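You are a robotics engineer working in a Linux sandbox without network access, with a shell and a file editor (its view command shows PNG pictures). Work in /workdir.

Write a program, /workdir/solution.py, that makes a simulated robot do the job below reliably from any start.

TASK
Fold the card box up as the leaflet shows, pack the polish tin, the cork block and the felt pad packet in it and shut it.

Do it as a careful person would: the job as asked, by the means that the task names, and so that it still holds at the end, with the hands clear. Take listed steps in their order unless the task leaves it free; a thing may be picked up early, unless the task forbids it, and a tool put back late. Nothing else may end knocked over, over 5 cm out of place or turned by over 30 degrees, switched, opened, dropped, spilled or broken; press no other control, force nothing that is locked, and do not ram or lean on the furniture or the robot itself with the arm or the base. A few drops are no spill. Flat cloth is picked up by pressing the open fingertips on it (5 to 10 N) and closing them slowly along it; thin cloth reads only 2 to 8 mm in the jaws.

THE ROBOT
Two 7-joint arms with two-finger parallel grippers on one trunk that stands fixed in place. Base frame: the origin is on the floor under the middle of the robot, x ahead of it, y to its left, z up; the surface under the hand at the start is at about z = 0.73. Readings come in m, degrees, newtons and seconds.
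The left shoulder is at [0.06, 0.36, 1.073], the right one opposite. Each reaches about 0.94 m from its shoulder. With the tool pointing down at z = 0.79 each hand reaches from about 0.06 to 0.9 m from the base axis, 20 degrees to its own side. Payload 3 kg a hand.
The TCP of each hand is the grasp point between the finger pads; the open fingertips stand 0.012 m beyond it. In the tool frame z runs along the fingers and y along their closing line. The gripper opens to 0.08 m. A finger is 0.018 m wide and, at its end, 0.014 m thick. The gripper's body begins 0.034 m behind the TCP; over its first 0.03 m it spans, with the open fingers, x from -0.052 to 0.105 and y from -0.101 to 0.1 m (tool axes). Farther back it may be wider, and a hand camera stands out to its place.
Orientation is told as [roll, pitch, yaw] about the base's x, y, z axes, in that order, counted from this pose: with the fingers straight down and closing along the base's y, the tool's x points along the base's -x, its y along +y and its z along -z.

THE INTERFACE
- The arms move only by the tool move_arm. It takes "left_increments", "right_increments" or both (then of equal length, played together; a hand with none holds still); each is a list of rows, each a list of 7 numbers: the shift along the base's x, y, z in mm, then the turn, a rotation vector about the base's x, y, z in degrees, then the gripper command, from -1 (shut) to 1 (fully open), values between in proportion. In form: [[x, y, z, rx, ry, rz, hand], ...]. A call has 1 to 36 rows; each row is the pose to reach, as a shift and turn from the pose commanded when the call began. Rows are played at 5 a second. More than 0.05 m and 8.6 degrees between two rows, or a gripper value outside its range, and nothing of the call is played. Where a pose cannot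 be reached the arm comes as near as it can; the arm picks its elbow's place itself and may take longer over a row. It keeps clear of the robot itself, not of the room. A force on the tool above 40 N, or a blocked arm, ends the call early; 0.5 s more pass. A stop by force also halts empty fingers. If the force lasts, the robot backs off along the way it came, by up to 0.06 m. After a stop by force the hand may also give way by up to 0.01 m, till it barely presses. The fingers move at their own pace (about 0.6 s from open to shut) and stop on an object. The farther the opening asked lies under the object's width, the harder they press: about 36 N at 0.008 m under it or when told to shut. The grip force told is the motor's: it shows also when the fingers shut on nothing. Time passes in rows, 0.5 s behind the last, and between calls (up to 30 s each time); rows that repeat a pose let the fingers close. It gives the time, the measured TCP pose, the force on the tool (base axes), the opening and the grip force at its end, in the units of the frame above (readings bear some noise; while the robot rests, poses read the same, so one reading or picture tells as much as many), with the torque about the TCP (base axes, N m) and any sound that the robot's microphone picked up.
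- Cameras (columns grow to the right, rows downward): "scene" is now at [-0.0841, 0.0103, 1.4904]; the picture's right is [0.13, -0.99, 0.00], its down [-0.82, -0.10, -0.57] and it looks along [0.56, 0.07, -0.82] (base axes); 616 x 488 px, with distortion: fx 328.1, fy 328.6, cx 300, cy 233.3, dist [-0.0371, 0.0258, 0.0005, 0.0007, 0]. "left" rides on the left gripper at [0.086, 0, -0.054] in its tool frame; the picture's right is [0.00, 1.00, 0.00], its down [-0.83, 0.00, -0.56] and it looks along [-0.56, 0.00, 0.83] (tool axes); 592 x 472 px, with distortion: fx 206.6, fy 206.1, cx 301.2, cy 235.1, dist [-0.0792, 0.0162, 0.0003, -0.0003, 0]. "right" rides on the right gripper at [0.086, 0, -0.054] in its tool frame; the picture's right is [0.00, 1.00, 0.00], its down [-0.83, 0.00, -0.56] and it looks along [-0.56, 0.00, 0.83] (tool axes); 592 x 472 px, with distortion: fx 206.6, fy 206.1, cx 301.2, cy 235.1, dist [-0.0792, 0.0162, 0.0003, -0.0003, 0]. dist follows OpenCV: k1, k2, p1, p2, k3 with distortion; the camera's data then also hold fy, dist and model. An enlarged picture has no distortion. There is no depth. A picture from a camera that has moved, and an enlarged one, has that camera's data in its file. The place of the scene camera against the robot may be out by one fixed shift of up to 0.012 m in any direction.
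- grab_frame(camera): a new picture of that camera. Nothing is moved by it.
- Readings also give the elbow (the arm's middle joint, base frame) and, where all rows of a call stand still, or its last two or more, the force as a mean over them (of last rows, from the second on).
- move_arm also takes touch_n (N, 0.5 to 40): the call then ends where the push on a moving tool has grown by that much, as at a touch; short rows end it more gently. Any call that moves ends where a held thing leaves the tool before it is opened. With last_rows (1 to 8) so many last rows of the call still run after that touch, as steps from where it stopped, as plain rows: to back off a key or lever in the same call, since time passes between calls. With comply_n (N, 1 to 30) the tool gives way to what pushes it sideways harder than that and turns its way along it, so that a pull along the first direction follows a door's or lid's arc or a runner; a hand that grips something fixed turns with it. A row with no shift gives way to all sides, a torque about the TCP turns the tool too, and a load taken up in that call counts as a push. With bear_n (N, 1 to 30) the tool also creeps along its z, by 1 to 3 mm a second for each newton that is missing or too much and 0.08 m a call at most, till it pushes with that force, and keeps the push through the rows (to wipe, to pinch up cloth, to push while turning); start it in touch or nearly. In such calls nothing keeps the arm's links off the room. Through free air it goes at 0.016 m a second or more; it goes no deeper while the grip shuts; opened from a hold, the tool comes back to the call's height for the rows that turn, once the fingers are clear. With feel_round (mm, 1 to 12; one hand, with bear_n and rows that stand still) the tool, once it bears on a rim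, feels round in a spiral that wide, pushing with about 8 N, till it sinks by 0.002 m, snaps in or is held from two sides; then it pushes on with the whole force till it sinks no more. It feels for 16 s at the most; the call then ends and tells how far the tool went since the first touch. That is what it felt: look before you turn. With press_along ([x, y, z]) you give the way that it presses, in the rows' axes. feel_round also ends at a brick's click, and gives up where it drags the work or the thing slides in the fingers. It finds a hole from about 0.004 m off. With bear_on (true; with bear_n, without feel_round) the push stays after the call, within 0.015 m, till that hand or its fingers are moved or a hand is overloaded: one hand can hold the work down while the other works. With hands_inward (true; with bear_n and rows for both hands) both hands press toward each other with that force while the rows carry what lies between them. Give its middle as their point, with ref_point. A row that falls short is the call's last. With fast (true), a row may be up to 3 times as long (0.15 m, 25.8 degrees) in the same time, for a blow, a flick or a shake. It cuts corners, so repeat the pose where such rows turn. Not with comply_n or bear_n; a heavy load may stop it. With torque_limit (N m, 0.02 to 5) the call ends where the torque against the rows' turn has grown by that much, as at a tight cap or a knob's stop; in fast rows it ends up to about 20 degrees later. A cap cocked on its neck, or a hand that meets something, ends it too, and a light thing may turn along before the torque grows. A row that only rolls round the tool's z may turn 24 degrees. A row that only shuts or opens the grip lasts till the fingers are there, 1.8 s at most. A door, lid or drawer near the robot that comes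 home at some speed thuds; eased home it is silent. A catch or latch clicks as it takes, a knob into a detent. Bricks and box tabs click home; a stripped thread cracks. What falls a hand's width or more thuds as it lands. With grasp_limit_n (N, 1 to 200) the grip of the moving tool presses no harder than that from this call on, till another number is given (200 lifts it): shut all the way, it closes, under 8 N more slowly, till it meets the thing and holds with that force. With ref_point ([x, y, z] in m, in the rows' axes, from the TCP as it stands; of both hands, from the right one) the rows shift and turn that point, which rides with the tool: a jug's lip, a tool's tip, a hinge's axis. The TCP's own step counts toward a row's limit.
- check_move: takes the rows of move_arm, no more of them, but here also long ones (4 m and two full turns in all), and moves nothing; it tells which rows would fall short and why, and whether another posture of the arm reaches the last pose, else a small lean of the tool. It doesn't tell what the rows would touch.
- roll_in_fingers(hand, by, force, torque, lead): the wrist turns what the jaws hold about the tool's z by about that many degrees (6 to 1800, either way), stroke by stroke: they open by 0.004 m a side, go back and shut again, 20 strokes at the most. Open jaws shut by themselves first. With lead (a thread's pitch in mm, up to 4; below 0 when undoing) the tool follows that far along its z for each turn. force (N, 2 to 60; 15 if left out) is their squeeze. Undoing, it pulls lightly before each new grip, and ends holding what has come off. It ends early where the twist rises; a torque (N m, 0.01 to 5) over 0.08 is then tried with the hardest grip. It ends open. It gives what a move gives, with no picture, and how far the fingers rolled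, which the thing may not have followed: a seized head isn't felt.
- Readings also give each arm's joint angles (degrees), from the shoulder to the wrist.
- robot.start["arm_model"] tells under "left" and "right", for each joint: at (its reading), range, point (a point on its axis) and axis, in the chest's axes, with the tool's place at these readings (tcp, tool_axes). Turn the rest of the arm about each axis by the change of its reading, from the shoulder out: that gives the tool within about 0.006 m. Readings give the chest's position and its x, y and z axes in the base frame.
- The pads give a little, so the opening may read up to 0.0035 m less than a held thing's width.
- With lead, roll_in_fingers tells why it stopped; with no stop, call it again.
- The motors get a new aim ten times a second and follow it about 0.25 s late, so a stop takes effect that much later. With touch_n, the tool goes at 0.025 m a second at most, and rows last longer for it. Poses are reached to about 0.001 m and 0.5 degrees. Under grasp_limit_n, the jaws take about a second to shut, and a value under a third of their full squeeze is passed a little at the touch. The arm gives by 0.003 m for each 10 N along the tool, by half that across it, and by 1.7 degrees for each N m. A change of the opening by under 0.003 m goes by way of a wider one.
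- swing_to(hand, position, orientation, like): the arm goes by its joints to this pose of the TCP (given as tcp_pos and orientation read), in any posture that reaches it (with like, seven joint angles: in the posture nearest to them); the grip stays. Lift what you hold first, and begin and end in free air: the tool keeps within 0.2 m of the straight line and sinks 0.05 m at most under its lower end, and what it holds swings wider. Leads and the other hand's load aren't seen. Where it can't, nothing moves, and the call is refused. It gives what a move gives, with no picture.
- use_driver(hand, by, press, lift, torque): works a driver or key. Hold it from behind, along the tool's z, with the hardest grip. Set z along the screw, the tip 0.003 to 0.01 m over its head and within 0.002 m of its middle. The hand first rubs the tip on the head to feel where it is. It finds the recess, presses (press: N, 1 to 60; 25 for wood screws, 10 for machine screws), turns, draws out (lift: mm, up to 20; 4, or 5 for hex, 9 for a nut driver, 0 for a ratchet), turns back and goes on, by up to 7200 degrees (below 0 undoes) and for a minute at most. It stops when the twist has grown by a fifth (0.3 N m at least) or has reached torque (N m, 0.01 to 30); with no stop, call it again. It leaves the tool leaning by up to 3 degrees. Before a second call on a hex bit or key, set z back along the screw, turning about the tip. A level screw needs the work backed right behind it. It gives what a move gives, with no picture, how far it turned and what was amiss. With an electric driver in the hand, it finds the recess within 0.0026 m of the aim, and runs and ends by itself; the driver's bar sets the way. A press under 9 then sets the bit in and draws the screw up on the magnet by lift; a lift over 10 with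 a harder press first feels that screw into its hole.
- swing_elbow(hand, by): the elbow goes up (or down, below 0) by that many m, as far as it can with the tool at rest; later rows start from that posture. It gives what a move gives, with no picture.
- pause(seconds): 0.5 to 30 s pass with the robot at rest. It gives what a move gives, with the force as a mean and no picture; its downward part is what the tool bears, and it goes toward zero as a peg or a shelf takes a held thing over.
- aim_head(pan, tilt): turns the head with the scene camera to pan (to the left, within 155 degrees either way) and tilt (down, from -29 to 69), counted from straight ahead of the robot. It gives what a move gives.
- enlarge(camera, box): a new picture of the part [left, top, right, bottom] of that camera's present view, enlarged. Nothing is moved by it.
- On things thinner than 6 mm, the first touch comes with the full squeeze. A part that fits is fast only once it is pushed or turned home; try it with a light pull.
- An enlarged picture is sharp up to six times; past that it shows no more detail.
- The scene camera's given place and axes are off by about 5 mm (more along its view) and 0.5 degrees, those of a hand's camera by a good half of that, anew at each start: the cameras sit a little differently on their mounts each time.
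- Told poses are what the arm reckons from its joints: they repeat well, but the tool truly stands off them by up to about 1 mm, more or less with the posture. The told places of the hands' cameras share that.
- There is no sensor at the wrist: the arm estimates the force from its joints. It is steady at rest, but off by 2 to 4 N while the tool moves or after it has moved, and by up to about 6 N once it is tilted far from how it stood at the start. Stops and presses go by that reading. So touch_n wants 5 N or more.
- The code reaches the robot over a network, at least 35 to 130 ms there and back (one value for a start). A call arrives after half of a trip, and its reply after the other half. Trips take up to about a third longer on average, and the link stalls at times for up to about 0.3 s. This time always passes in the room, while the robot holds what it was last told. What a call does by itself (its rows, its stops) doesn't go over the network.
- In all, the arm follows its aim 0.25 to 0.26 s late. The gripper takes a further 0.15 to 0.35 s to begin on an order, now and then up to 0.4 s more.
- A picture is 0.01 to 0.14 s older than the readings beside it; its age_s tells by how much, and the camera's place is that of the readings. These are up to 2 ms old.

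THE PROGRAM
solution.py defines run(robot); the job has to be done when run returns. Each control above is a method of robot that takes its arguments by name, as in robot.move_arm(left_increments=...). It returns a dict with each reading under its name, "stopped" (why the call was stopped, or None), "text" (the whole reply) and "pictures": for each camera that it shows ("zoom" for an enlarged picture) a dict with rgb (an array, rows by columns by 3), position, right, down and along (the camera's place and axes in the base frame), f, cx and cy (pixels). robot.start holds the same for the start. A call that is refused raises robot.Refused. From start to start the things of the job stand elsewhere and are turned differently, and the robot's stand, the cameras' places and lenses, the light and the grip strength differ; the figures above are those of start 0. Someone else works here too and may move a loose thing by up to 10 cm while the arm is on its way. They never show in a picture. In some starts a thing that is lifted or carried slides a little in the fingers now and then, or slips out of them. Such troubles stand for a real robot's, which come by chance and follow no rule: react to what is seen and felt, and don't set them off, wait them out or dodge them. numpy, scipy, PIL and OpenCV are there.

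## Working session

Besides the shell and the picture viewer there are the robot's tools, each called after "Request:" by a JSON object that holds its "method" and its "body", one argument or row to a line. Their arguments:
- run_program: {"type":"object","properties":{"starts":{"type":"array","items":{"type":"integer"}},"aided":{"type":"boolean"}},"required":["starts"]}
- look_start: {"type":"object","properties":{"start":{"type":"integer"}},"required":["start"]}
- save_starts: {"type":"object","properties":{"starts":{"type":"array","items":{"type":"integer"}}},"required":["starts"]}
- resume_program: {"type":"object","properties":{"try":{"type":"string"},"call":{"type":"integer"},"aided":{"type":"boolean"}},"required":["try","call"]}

Start 0 reads:
clock: 0.0
left_tcp_pos: [0.5903, 0.1613, 1.001]
left_orientation: [0.0, 0.0, 0.0]
left_ft_force: [0.0, 0.0, 0.0]
left_torque: [0.0, 0.0, 0.0]
left_grip_width: 0.08
left_grasp_force: 0.0
left_joint angles: [17.6, 7.5, 3.1, 119.9, -0.5, 52.7, 20.9]
left_elbow: [0.176, 0.319, 1.3759]
right_tcp_pos: [0.5912, -0.2713, 1.0457]
right_orientation: [0.0, 0.0, 0.0]
right_ft_force: [0.0, 0.0, 0.0]
right_torque: [0.0, 0.0, 0.0]
right_grip_width: 0.08
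right_grasp_force: 0.0
right_joint angles: [5.3, 0.0, 4.2, 122.5, 0.0, 57.5, 9.5]
right_elbow: [0.141, -0.3461, 1.3889]
chest position: [0.0001, -0.0001, 1.0729]
chest axes: [[1.0, -0.0002, 0.0], [0.0002, 1.0, 0.0], [0.0, 0.0, 1.0]]
head pan, tilt: [7.3, 55.3]
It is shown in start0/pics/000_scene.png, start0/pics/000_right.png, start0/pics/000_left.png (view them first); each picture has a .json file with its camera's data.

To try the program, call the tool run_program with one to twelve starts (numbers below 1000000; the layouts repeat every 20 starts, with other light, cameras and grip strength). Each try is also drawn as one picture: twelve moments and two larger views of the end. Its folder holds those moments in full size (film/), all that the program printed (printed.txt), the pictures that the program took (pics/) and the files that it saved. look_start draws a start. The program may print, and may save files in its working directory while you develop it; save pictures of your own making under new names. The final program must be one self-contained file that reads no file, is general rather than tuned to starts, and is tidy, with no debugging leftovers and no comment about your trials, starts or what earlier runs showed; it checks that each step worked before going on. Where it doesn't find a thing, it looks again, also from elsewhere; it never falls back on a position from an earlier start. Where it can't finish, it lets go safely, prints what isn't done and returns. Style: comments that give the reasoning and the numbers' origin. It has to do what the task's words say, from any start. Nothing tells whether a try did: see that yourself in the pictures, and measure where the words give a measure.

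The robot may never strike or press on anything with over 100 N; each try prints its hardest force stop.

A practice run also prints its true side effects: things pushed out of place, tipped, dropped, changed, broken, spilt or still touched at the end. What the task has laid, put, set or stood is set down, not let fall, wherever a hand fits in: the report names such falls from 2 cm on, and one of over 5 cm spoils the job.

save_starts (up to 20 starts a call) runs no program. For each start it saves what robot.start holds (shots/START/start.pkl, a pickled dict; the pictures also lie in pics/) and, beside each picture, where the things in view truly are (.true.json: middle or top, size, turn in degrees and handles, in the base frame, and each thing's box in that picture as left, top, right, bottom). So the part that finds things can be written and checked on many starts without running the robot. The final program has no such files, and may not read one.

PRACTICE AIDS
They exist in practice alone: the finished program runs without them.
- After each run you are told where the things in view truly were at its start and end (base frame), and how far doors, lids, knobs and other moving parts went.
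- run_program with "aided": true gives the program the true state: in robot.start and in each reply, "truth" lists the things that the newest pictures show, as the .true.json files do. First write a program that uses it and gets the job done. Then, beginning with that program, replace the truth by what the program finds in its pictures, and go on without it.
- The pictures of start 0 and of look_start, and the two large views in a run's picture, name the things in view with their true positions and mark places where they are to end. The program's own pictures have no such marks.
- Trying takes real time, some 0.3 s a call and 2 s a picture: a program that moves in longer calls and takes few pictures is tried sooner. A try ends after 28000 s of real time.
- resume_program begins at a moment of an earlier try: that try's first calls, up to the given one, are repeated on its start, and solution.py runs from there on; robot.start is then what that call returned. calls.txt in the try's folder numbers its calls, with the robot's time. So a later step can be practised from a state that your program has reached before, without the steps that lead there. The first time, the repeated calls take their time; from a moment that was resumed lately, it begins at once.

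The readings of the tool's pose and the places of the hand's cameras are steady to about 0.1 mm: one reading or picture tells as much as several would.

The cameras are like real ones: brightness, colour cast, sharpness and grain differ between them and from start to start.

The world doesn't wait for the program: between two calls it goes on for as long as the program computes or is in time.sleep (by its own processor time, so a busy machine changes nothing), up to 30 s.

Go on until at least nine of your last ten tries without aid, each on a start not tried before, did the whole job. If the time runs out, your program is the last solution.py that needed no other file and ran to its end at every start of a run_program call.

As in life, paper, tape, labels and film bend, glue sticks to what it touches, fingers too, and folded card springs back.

```bash
cd /workdir; ls -laR . | head -50; cat start0/pics/*.json; nproc; free -g; python3 -c "import cv2, scipy, numpy; print(cv2.__version__, scipy.__version__, numpy.__version__)"
```

```text
.:
total 16
drwxr-xr-x  4 agent agent 4096 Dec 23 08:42 .
drwxr-xr-x 22 root  root  4096 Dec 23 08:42 ..
drwxr-xr-x  2 agent agent 4096 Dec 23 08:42 pics
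drwxr-xr-x  3 agent agent 4096 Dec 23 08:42 start0

./pics:
total 8
drwxr-xr-x 2 agent agent 4096 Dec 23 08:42 .
drwxr-xr-x 4 agent agent 4096 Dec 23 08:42 ..

./start0:
total 12
drwxr-xr-x 3 agent agent 4096 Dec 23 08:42 .
drwxr-xr-x 4 agent agent 4096 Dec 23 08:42 ..
drwxr-xr-x 2 agent agent 4096 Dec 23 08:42 pics

./start0/pics:
total 1188
drwxr-xr-x 2 agent agent   4096 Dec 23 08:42 .
drwxr-xr-x 3 agent agent   4096 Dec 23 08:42 ..
-rw-r--r-- 1 agent agent    270 Jan  1  1970 000_left.json
-rw-r--r-- 1 agent agent 322622 Jan  1  1970 000_left.png
-rw-r--r-- 1 agent agent    276 Jan  1  1970 000_right.json
-rw-r--r-- 1 agent agent 449096 Jan  1  1970 000_right.png
-rw-r--r-- 1 agent agent    277 Jan  1  1970 000_scene.json
-rw-r--r-- 1 agent agent 419561 Jan  1  1970 000_scene.png
{"position": [0.5044, 0.161, 1.0553], "right": [-0.0003, 1.0, 0.0], "down": [0.8266, 0.0002, 0.5628], "along": [0.5628, 0.0001, -0.8266], "f": 206.6, "cx": 301.2, "cy": 235.1, "fy": 206.1, "dist": [-0.0792, 0.0162, 0.0003, -0.0003, 0], "model": "radial", "age_s": 0.029}{"position": [0.5055, -0.2713, 1.0992], "right": [-0.0005, 1.0, -0.0005], "down": [0.8259, 0.0007, 0.5638], "along": [0.5638, -0.0001, -0.826], "f": 206.6, "cx": 301.2, "cy": 235.1, "fy": 206.1, "dist": [-0.0792, 0.0162, 0.0003, -0.0003, 0], "model": "radial", "age_s": 0.026}{"position": [-0.0841, 0.0103, 1.4904], "right": [0.1273, -0.9919, 0.0], "down": [-0.8155, -0.1046, -0.5692], "along": [0.5645, 0.0724, -0.8222], "f": 328.1, "cx": 300.0, "cy": 233.3, "fy": 328.6, "dist": [-0.0371, 0.0258, 0.0005, 0.0007, 0], "model": "radial", "age_s": 0.035}2
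               total        used        free      shared  buff/cache   available
Mem:               3           0           3           0           0           3
Swap:              0           0           0
4.12.0 1.16.1 2.3.5
```

View /workdir/start0/pics/000_scene.png

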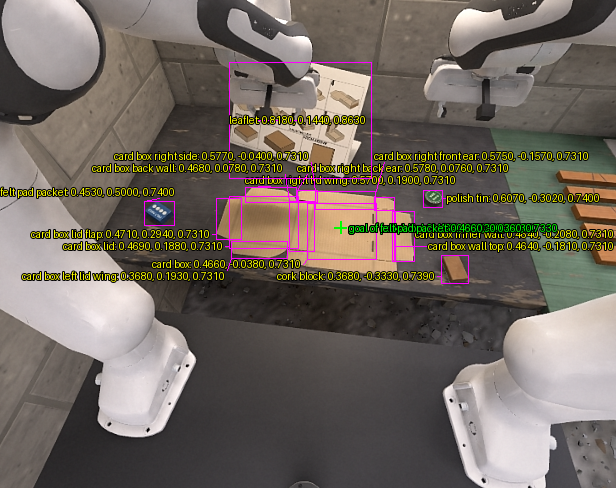

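View /workdir/start0/pics/000_right.png

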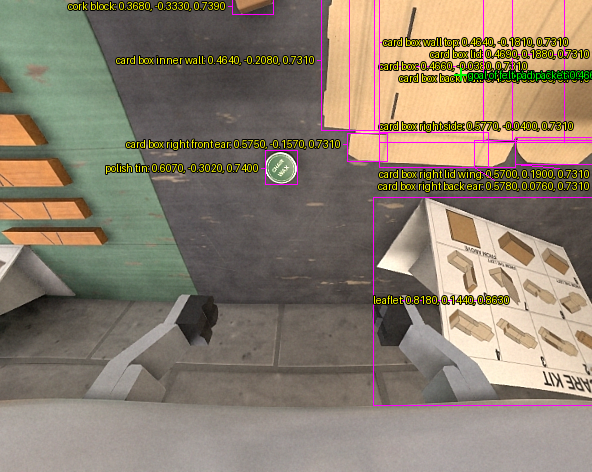

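View /workdir/start0/pics/000_left.png

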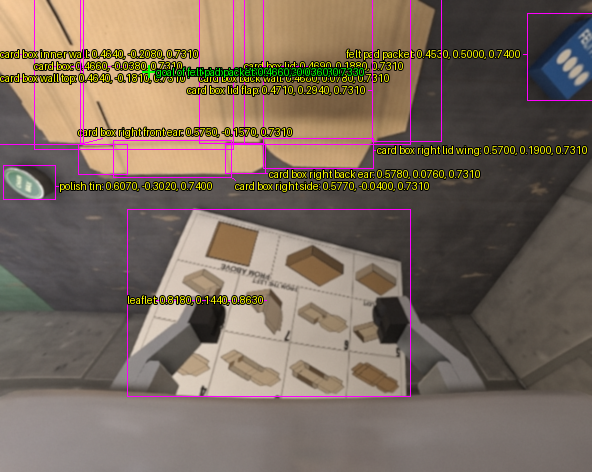

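Request:
{"method": "save_starts", "body": {
  "starts": [0,1,2,3,4,5,6,7,8,9,10,11,12,13,14,15,16,17,18,19]
}}

```text
shots/0: start.pkl, pics/000_scene.true.json, pics/000_right.true.json, pics/000_left.true.json
shots/1: start.pkl, pics/000_scene.true.json, pics/000_right.true.json, pics/000_left.true.json
shots/2: start.pkl, pics/000_scene.true.json, pics/000_right.true.json, pics/000_left.true.json
shots/3: start.pkl, pics/000_scene.true.json, pics/000_right.true.json, pics/000_left.true.json
shots/4: start.pkl, pics/000_scene.true.json, pics/000_right.true.json, pics/000_left.true.json
shots/5: start.pkl, pics/000_scene.true.json, pics/000_right.true.json, pics/000_left.true.json
shots/6: start.pkl, pics/000_scene.true.json, pics/000_right.true.json, pics/000_left.true.json
shots/7: start.pkl, pics/000_scene.true.json, pics/000_right.true.json, pics/000_left.true.json
shots/8: start.pkl, pics/000_scene.true.json, pics/000_right.true.json, pics/000_left.true.json
shots/9: start.pkl, pics/000_scene.true.json, pics/000_right.true.json, pics/000_left.true.json
shots/10: start.pkl, pics/000_scene.true.json, pics/000_right.true.json, pics/000_left.true.json
shots/11: start.pkl, pics/000_scene.true.json, pics/000_right.true.json, pics/000_left.true.json
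shots/12: start.pkl, pics/000_scene.true.json, pics/000_right.true.json, pics/000_left.true.json
shots/13: start.pkl, pics/000_scene.true.json, pics/000_right.true.json, pics/000_left.true.json
shots/14: start.pkl, pics/000_scene.true.json, pics/000_right.true.json, pics/000_left.true.json
shots/15: start.pkl, pics/000_scene.true.json, pics/000_right.true.json, pics/000_left.true.json
shots/16: start.pkl, pics/000_scene.true.json, pics/000_right.true.json, pics/000_left.true.json
shots/17: start.pkl, pics/000_scene.true.json, pics/000_right.true.json, pics/000_left.true.json
shots/18: start.pkl, pics/000_scene.true.json, pics/000_right.true.json, pics/000_left.true.json
shots/19: start.pkl, pics/000_scene.true.json, pics/000_right.true.json, pics/000_left.true.json
```

```bash
cd /workdir; ls shots/0 shots/0/pics; cat shots/0/pics/000_scene.true.json; echo; python3 -c "
import pickle
d=pickle.load(open('shots/0/start.pkl','rb'))
for k,v in d.items():
    if k=='pictures':
        for c,p in v.items(): print(c,{a:(b if a!='rgb' else b.shape) for a,b in p.items()})
    else: print(k,':',v)
"
```

```text
shots/0:
pics
start.pkl

shots/0/pics:
000_left.json
000_left.png
000_left.true.json
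000_right.json
000_right.png
000_right.true.json
000_scene.json
000_scene.png
000_scene.true.json
{"time_s": 0.0, "things": [{"name": "card box", "centre": [0.466, -0.038, 0.731], "size": [0.173, 0.183, 0.003], "yaw": -1.0, "tilt": 0, "foot_top_z": [0.73, 0.733], "box": [307, 203, 376, 259]}, {"name": "polish tin", "centre": [0.607, -0.302, 0.74], "size": [0.054, 0.054, 0.02], "yaw": 137.0, "tilt": 0, "foot_top_z": [0.73, 0.75], "box": [423, 190, 442, 207]}, {"name": "card box inside", "top": [0.466, -0.036, 0.733], "size": [0.146, 0.146], "yaw": -1.0}, {"name": "cork block", "centre": [0.368, -0.333, 0.739], "size": [0.07, 0.044, 0.019], "yaw": 13.0, "tilt": 0, "foot_top_z": [0.73, 0.749], "box": [441, 255, 468, 283]}, {"name": "felt pad packet", "centre": [0.453, 0.5, 0.74], "size": [0.066, 0.046, 0.02], "yaw": 62.0, "tilt": 0, "foot_top_z": [0.73, 0.75], "box": [144, 201, 174, 225]}, {"name": "card box right lid wing", "centre": [0.57, 0.19, 0.731], "handles": [[0.583, 0.201, 0.731]], "moves": "turns", "axis": [-0.01, -1.0, 0.0], "pivot": [0.551, 0.187, 0.731], "now": 0.0, "shut_open": [90.0, 0.0], "box": [245, 187, 296, 202]}, {"name": "card box right back ear", "centre": [0.578, 0.076, 0.731], "handles": [[0.574, 0.096, 0.731]], "moves": "turns", "axis": [1.0, -0.01, 0.0], "pivot": [0.578, 0.049, 0.731], "now": 0.0, "shut_open": [90.0, 0.0], "box": [297, 190, 317, 202]}, {"name": "leaflet", "centre": [0.818, 0.144, 0.863], "size": [0.42, 0.193, 0.265], "yaw": -107.0, "tilt": 0, "foot_top_z": [0.73, 0.995], "box": [229, 62, 371, 178]}, {"name": "card box lid", "centre": [0.469, 0.188, 0.731], "moves": "turns", "axis": [1.0, -0.01, 0.0], "pivot": [0.468, 0.101, 0.731], "now": 0.0, "shut_open": [90.0, 0.0], "box": [229, 196, 298, 248]}, {"name": "card box back wall", "centre":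 [0.468, 0.078, 0.731], "moves": "turns", "axis": [1.0, -0.01, 0.0], "pivot": [0.467, 0.053, 0.731], "now": -0.0, "shut_open": [90.0, 0.0], "box": [289, 201, 314, 251]}, {"name": "card box lid flap", "centre": [0.471, 0.294, 0.731], "handles": [[0.471, 0.306, 0.731]], "moves": "turns", "axis": [1.0, -0.01, 0.0], "pivot": [0.47, 0.274, 0.731], "now": 0.0, "shut_open": [90.0, 0.0], "box": [216, 198, 241, 239]}, {"name": "card box right front ear", "centre": [0.575, -0.157, 0.731], "handles": [[0.57, -0.18, 0.731]], "moves": "turns", "axis": [-1.0, 0.01, 0.0], "pivot": [0.576, -0.128, 0.731], "now": -0.0, "shut_open": [90.0, 0.0], "box": [374, 197, 394, 210]}, {"name": "card box right side", "centre": [0.577, -0.04, 0.731], "moves": "turns", "axis": [-0.01, -1.0, 0.0], "pivot": [0.552, -0.039, 0.731], "now": 0.0, "shut_open": [90.0, 0.0], "box": [315, 191, 375, 209]}, {"name": "card box inner wall", "centre": [0.464, -0.208, 0.731], "handles": [[0.463, -0.224, 0.731]], "moves": "turns", "axis": [-1.0, 0.01, 0.0], "pivot": [0.464, -0.184, 0.731], "now": 0.0, "shut_open": [90.0, 0.0], "box": [394, 211, 414, 261]}, {"name": "card box wall top", "centre": [0.464, -0.181, 0.731], "moves": "turns", "axis": [-1.0, 0.01, 0.0], "pivot": [0.464, -0.178, 0.731], "now": -0.0, "shut_open": [90.0, 0.0], "box": [392, 211, 395, 261]}, {"name": "card box left lid wing", "centre": [0.368, 0.193, 0.731], "handles": [[0.355, 0.204, 0.731]], "moves": "turns", "axis": [0.01, 1.0, 0.0], "pivot": [0.387, 0.189, 0.731], "now": 0.0, "shut_open": [90.0, 0.0], "box": [231, 241, 287, 258]}]}
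stopped : None
text : clock: 0.0
left_tcp_pos: [0.5903, 0.1613, 1.001]
left_orientation: [0.0, 0.0, 0.0]
left_ft_force: [0.0, 0.0, 0.0]
left_torque: [0.0, 0.0, 0.0]
left_grip_width: 0.08
left_grasp_force: 0.0
left_joint angles: [17.6, 7.5, 3.1, 119.9, -0.5, 52.7, 20.9]
left_elbow: [0.176, 0.319, 1.3759]
right_tcp_pos: [0.5912, -0.2713, 1.0457]
right_orientation: [0.0, 0.0, 0.0]
right_ft_force: [0.0, 0.0, 0.0]
right_torque: [0.0, 0.0, 0.0]
right_grip_width: 0.08
right_grasp_force: 0.0
right_joint angles: [5.3, 0.0, 4.2, 122.5, 0.0, 57.5, 9.5]
right_elbow: [0.141, -0.3461, 1.3889]
chest position: [0.0001, -0.0001, 1.0729]
chest axes: [[1.0, -0.0002, 0.0], [0.0002, 1.0, 0.0], [0.0, 0.0, 1.0]]
head pan, tilt: [7.3, 55.3]
clock : 0.0
left_tcp_pos : [0.5903, 0.1613, 1.001]
left_orientation : [0.0, 0.0, 0.0]
left_ft_force : [0.0, 0.0, 0.0]
left_torque : [0.0, 0.0, 0.0]
left_grip_width : 0.08
left_grasp_force : 0.0
left_joint angles : [17.6, 7.5, 3.1, 119.9, -0.5, 52.7, 20.9]
left_elbow : [0.176, 0.319, 1.3759]
right_tcp_pos : [0.5912, -0.2713, 1.0457]
right_orientation : [0.0, 0.0, 0.0]
right_ft_force : [0.0, 0.0, 0.0]
right_torque : [0.0, 0.0, 0.0]
right_grip_width : 0.08
right_grasp_force : 0.0
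right_joint angles : [5.3, 0.0, 4.2, 122.5, 0.0, 57.5, 9.5]
right_elbow : [0.141, -0.3461, 1.3889]
chest position : [0.0001, -0.0001, 1.0729]
chest axes : [[1.0, -0.0002, 0.0], [0.0002, 1.0, 0.0], [0.0, 0.0, 1.0]]
head pan, tilt : [7.3, 55.3]
scene {'position': array([-0.0841,  0.0103,  1.4904]), 'right': array([ 0.1273, -0.9919,  0.    ]), 'down': array([-0.8155, -0.1046, -0.5692]), 'along': array([ 0.5645,  0.0724, -0.8222]), 'f': 328.1, 'cx': 300.0, 'cy': 233.3, 'fy': 328.6, 'dist': array([-0.0371,  0.0258,  0.0005,  0.0007,  0.    ]), 'model': 'radial', 'age_s': 0.035, 'rgb': (488, 616, 3)}
right {'position': array([ 0.5055, -0.2713,  1.0992]), 'right': array([-5.e-04,  1.e+00, -5.e-04]), 'down': array([8.259e-01, 7.000e-04, 5.638e-01]), 'along': array([ 5.638e-01, -1.000e-04, -8.260e-01]), 'f': 206.6, 'cx': 301.2, 'cy': 235.1, 'fy': 206.1, 'dist': array([-0.0792,  0.0162,  0.0003, -0.0003,  0.    ]), 'model': 'radial', 'age_s': 0.026, 'rgb': (472, 592, 3)}
left {'position': array([0.5044, 0.161 , 1.0553]), 'right': array([-3.e-04,  1.e+00,  0.e+00]), 'down': array([8.266e-01, 2.000e-04, 5.628e-01]), 'along': array([ 5.628e-01,  1.000e-04, -8.266e-01]), 'f': 206.6, 'cx': 301.2, 'cy': 235.1, 'fy': 206.1, 'dist': array([-0.0792,  0.0162,  0.0003, -0.0003,  0.    ]), 'model': 'radial', 'age_s': 0.029, 'rgb': (472, 592, 3)}
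arm_model : {'left': {'at': [17.56, 7.51, 3.06, 119.87, -0.5, 52.68, 20.88], 'range': [[-164.0, 164.0], [-99.0, 99.0], [-164.0, 164.0], [6.0, 174.0], [-164.0, 164.0], [-33.0, 179.0], [-209.0, 119.0]], 'point': [[0.06, 0.36, 0.0], [0.06, 0.36, 0.0], [0.0994, 0.3475, 0.3133], [0.1759, 0.3187, 0.3025], [0.508, 0.1926, 0.135], [0.508, 0.1926, 0.135], [0.5902, 0.1613, 0.0279]], 'axis': [[0.0, 0.0, -1.0], [0.3018, 0.9534, 0.0], [-0.1246, 0.0394, -0.9914], [0.3518, 0.9361, -0.007], [-0.7424, 0.2835, 0.607], [0.3568, 0.9342, -0.0001], [0.0009, -0.0003, 1.0]], 'slides': [False, False, False, False, False, False, False], 'tcp': [0.5901, 0.1613, -0.0721], 'tool_axes': [[-1.0, 0.0003, 0.0009], [0.0003, 1.0, 0.0003], [-0.0009, 0.0003, -1.0]]}, 'right': {'at': [5.32, -0.01, 4.19, 122.48, -0.02, 57.51, 9.53], 'range': [[-164.0, 164.0], [-99.0, 99.0], [-164.0, 164.0], [6.0, 174.0], [-164.0, 164.0], [-33.0, 179.0], [-209.0, 119.0]], 'point': [[0.06, -0.36, 0.0], [0.06, -0.36, 0.0], [0.0599, -0.36, 0.316], [0.1413, -0.3464, 0.316], [0.5045, -0.2855, 0.1795], [0.5045, -0.2855, 0.1795], [0.5913, -0.271, 0.0725]], 'axis': [[0.0, 0.0, 1.0], [-0.0927, 0.9957, 0.0], [-0.0002, 0.0, 1.0], [-0.1653, 0.9863, 0.0], [0.8321, 0.1394, -0.5369], [-0.1655, 0.9862, -0.0004], [0.0003, -0.0003, -1.0]], 'slides': [False, False, False, False, False, False, False], 'tcp': [0.5913, -0.271, -0.0275], 'tool_axes': [[-1.0, 0.0, -0.0003], [0.0, 1.0, -0.0003], [0.0003, -0.0003, -1.0]]}}
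```

```bash
cd /workdir; mkdir -p tmp; python3 -c "
import cv2, numpy as np
for k in range(0,20,6):
    ims=[cv2.imread(f'shots/{i}/pics/000_scene.png') for i in range(k,min(k+6,20))]
    print([i.shape for i in ims])
    ims=[cv2.resize(i,(616,488)) for i in ims]
    while len(ims)<6: ims.append(ims[0]*0)
    cv2.imwrite(f'tmp/m{k}.png',np.vstack([np.hstack(ims[:3]),np.hstack(ims[3:])]))
"
```

```text
[(488, 616, 3), (488, 616, 3), (488, 616, 3), (488, 616, 3), (488, 616, 3), (488, 616, 3)]
[(488, 616, 3), (488, 616, 3), (488, 616, 3), (488, 616, 3), (488, 616, 3), (488, 616, 3)]
[(488, 616, 3), (488, 616, 3), (488, 616, 3), (488, 616, 3), (488, 616, 3), (488, 616, 3)]
[(488, 616, 3), (488, 616, 3)]
```

View /workdir/tmp/m0.png

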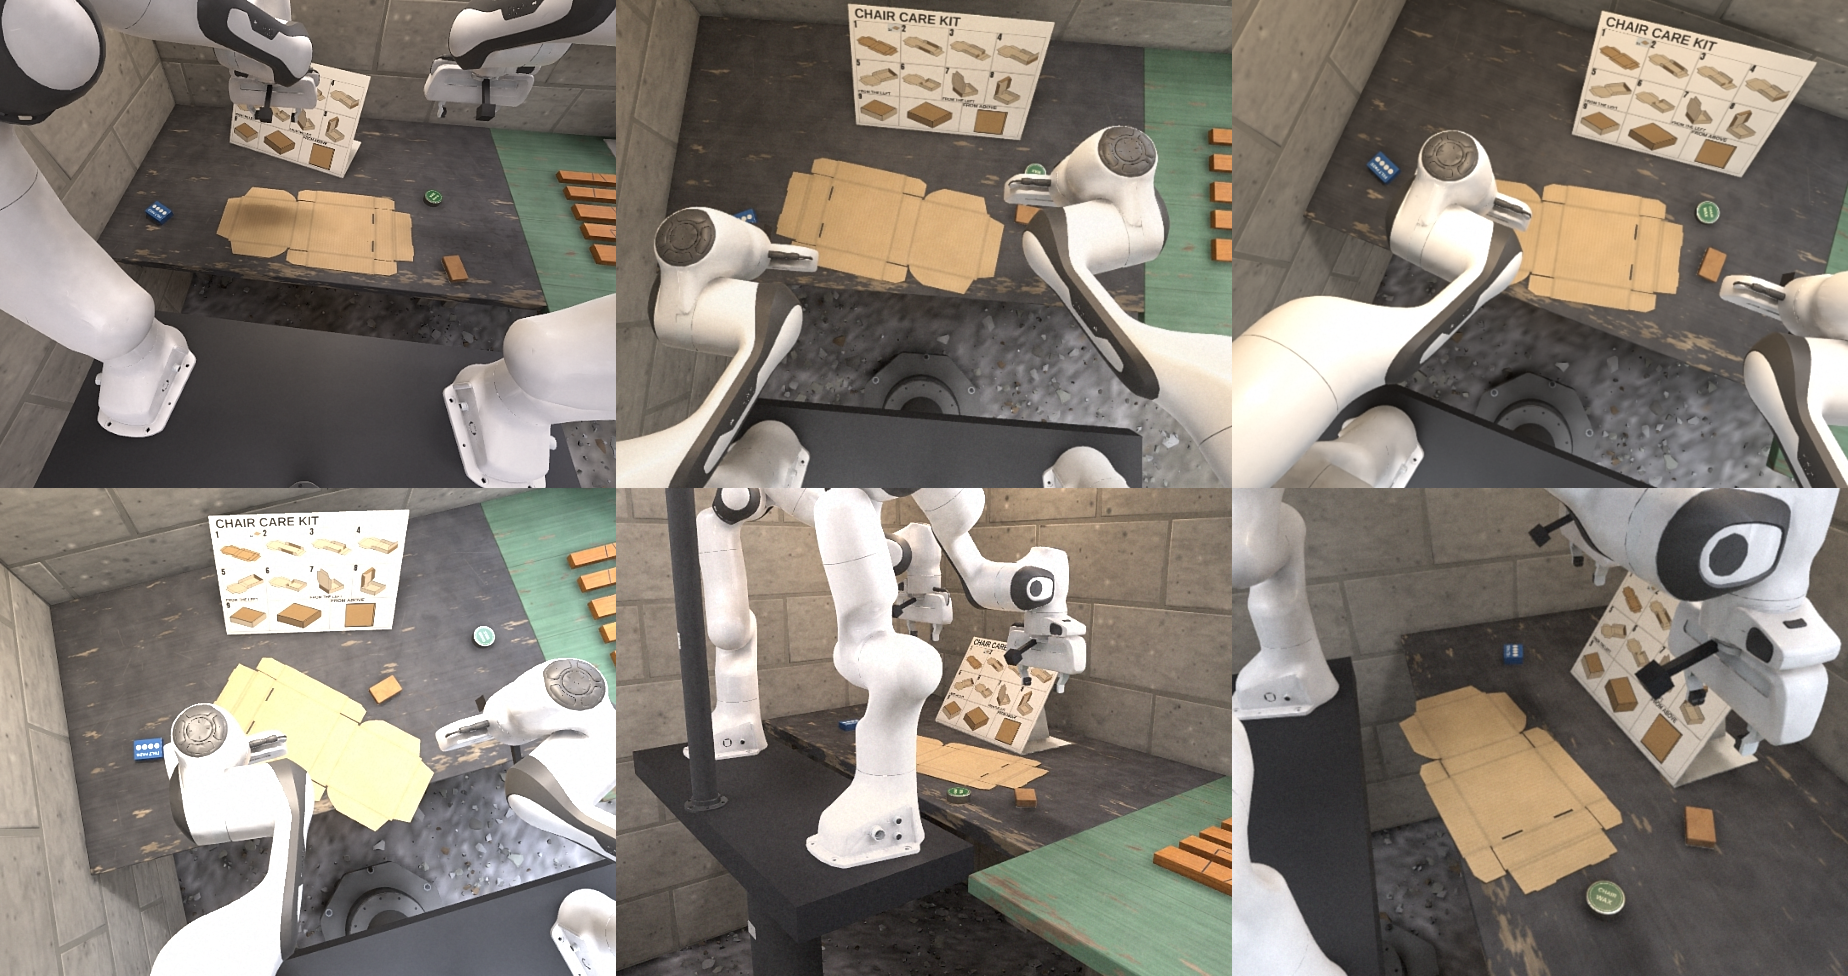

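View /workdir/tmp/m6.png

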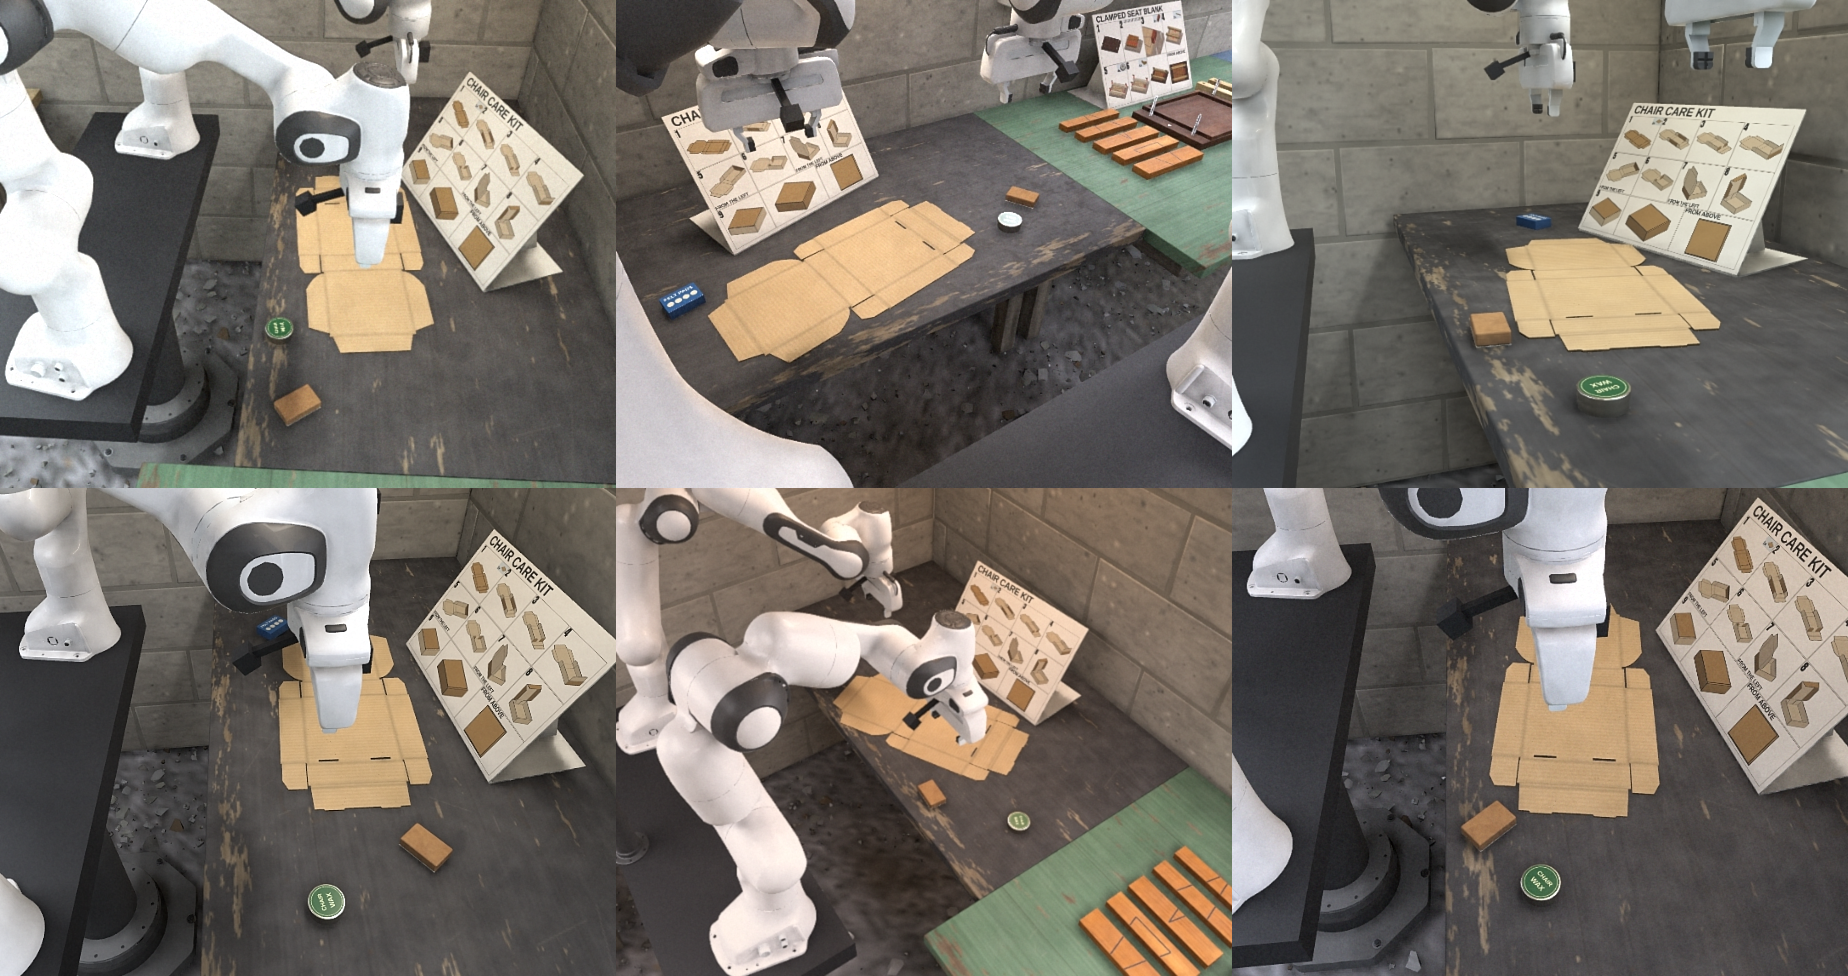

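View /workdir/tmp/m12.png

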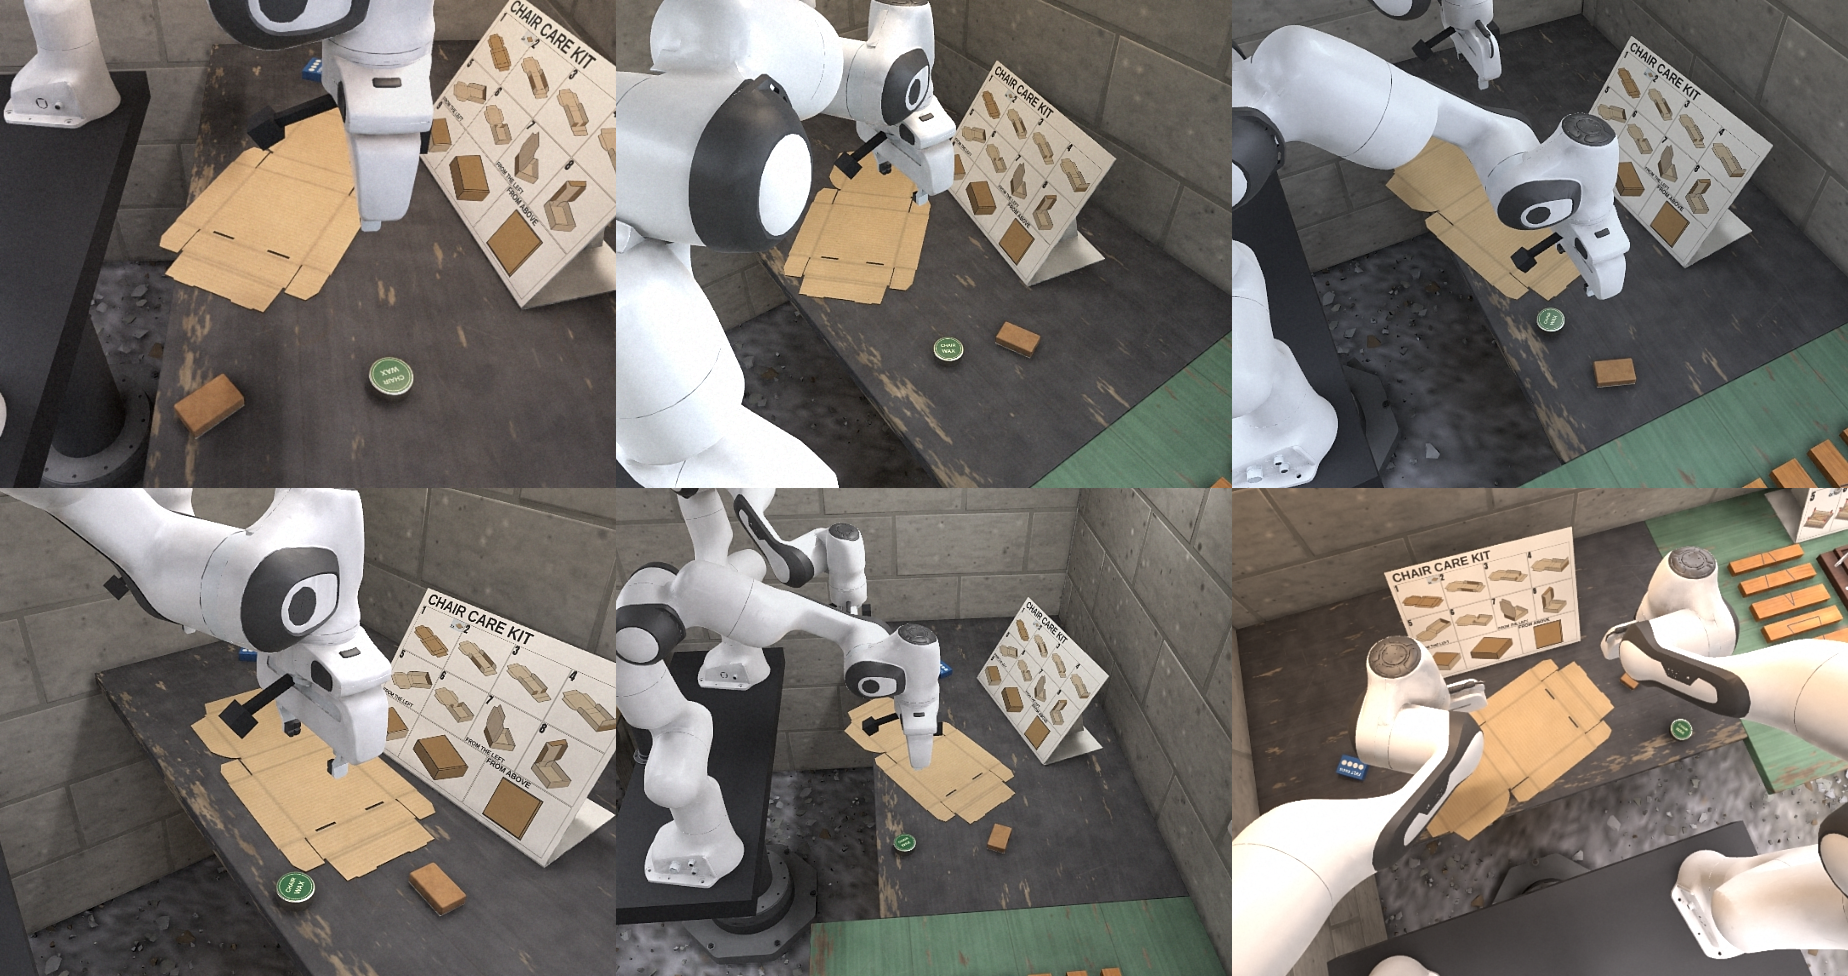

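```bash
cd /workdir; python3 -c "
import json,pickle
for i in range(20):
    T={}
    for c in ['scene','left','right']:
        for t in json.load(open(f'shots/{i}/pics/000_{c}.true.json'))['things']: T[t['name']]=t
    d=pickle.load(open(f'shots/{i}/start.pkl','rb'))
    print(i,'L',d['left_tcp_pos'],'R',d['right_tcp_pos'],d['head pan, tilt'])
    for n in ['card box','card box inside','card box lid','polish tin','cork block','felt pad packet','leaflet']:
        t=T.get(n)
        if t: print('    ',n[-10:],t.get('centre',t.get('top')),t.get('size',''),t.get('yaw',''),end=';')
    print()
    oth=[n for n in T if not n.startswith('card box') and n not in ['polish tin','cork block','felt pad packet','leaflet']]
    if oth: print(oth)
"
```

```text
0 L [0.5903, 0.1613, 1.001] R [0.5912, -0.2713, 1.0457] [7.3, 55.3]
     card box [0.466, -0.038, 0.731] [0.173, 0.183, 0.003] -1.0;     box inside [0.466, -0.036, 0.733] [0.146, 0.146] -1.0;     rd box lid [0.469, 0.188, 0.731]  ;     polish tin [0.607, -0.302, 0.74] [0.054, 0.054, 0.02] 137.0;     cork block [0.368, -0.333, 0.739] [0.07, 0.044, 0.019] 13.0;     pad packet [0.453, 0.5, 0.74] [0.066, 0.046, 0.02] 62.0;     leaflet [0.818, 0.144, 0.863] [0.42, 0.193, 0.265] -107.0;Traceback (most recent call last):
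  File "<string>", line 8, in <module>
    print(i,'L',d['left_tcp_pos'],'R',d['right_tcp_pos'],d['head pan, tilt'])
                                                         ~^^^^^^^^^^^^^^^^^^
KeyError: 'head pan, tilt'
```

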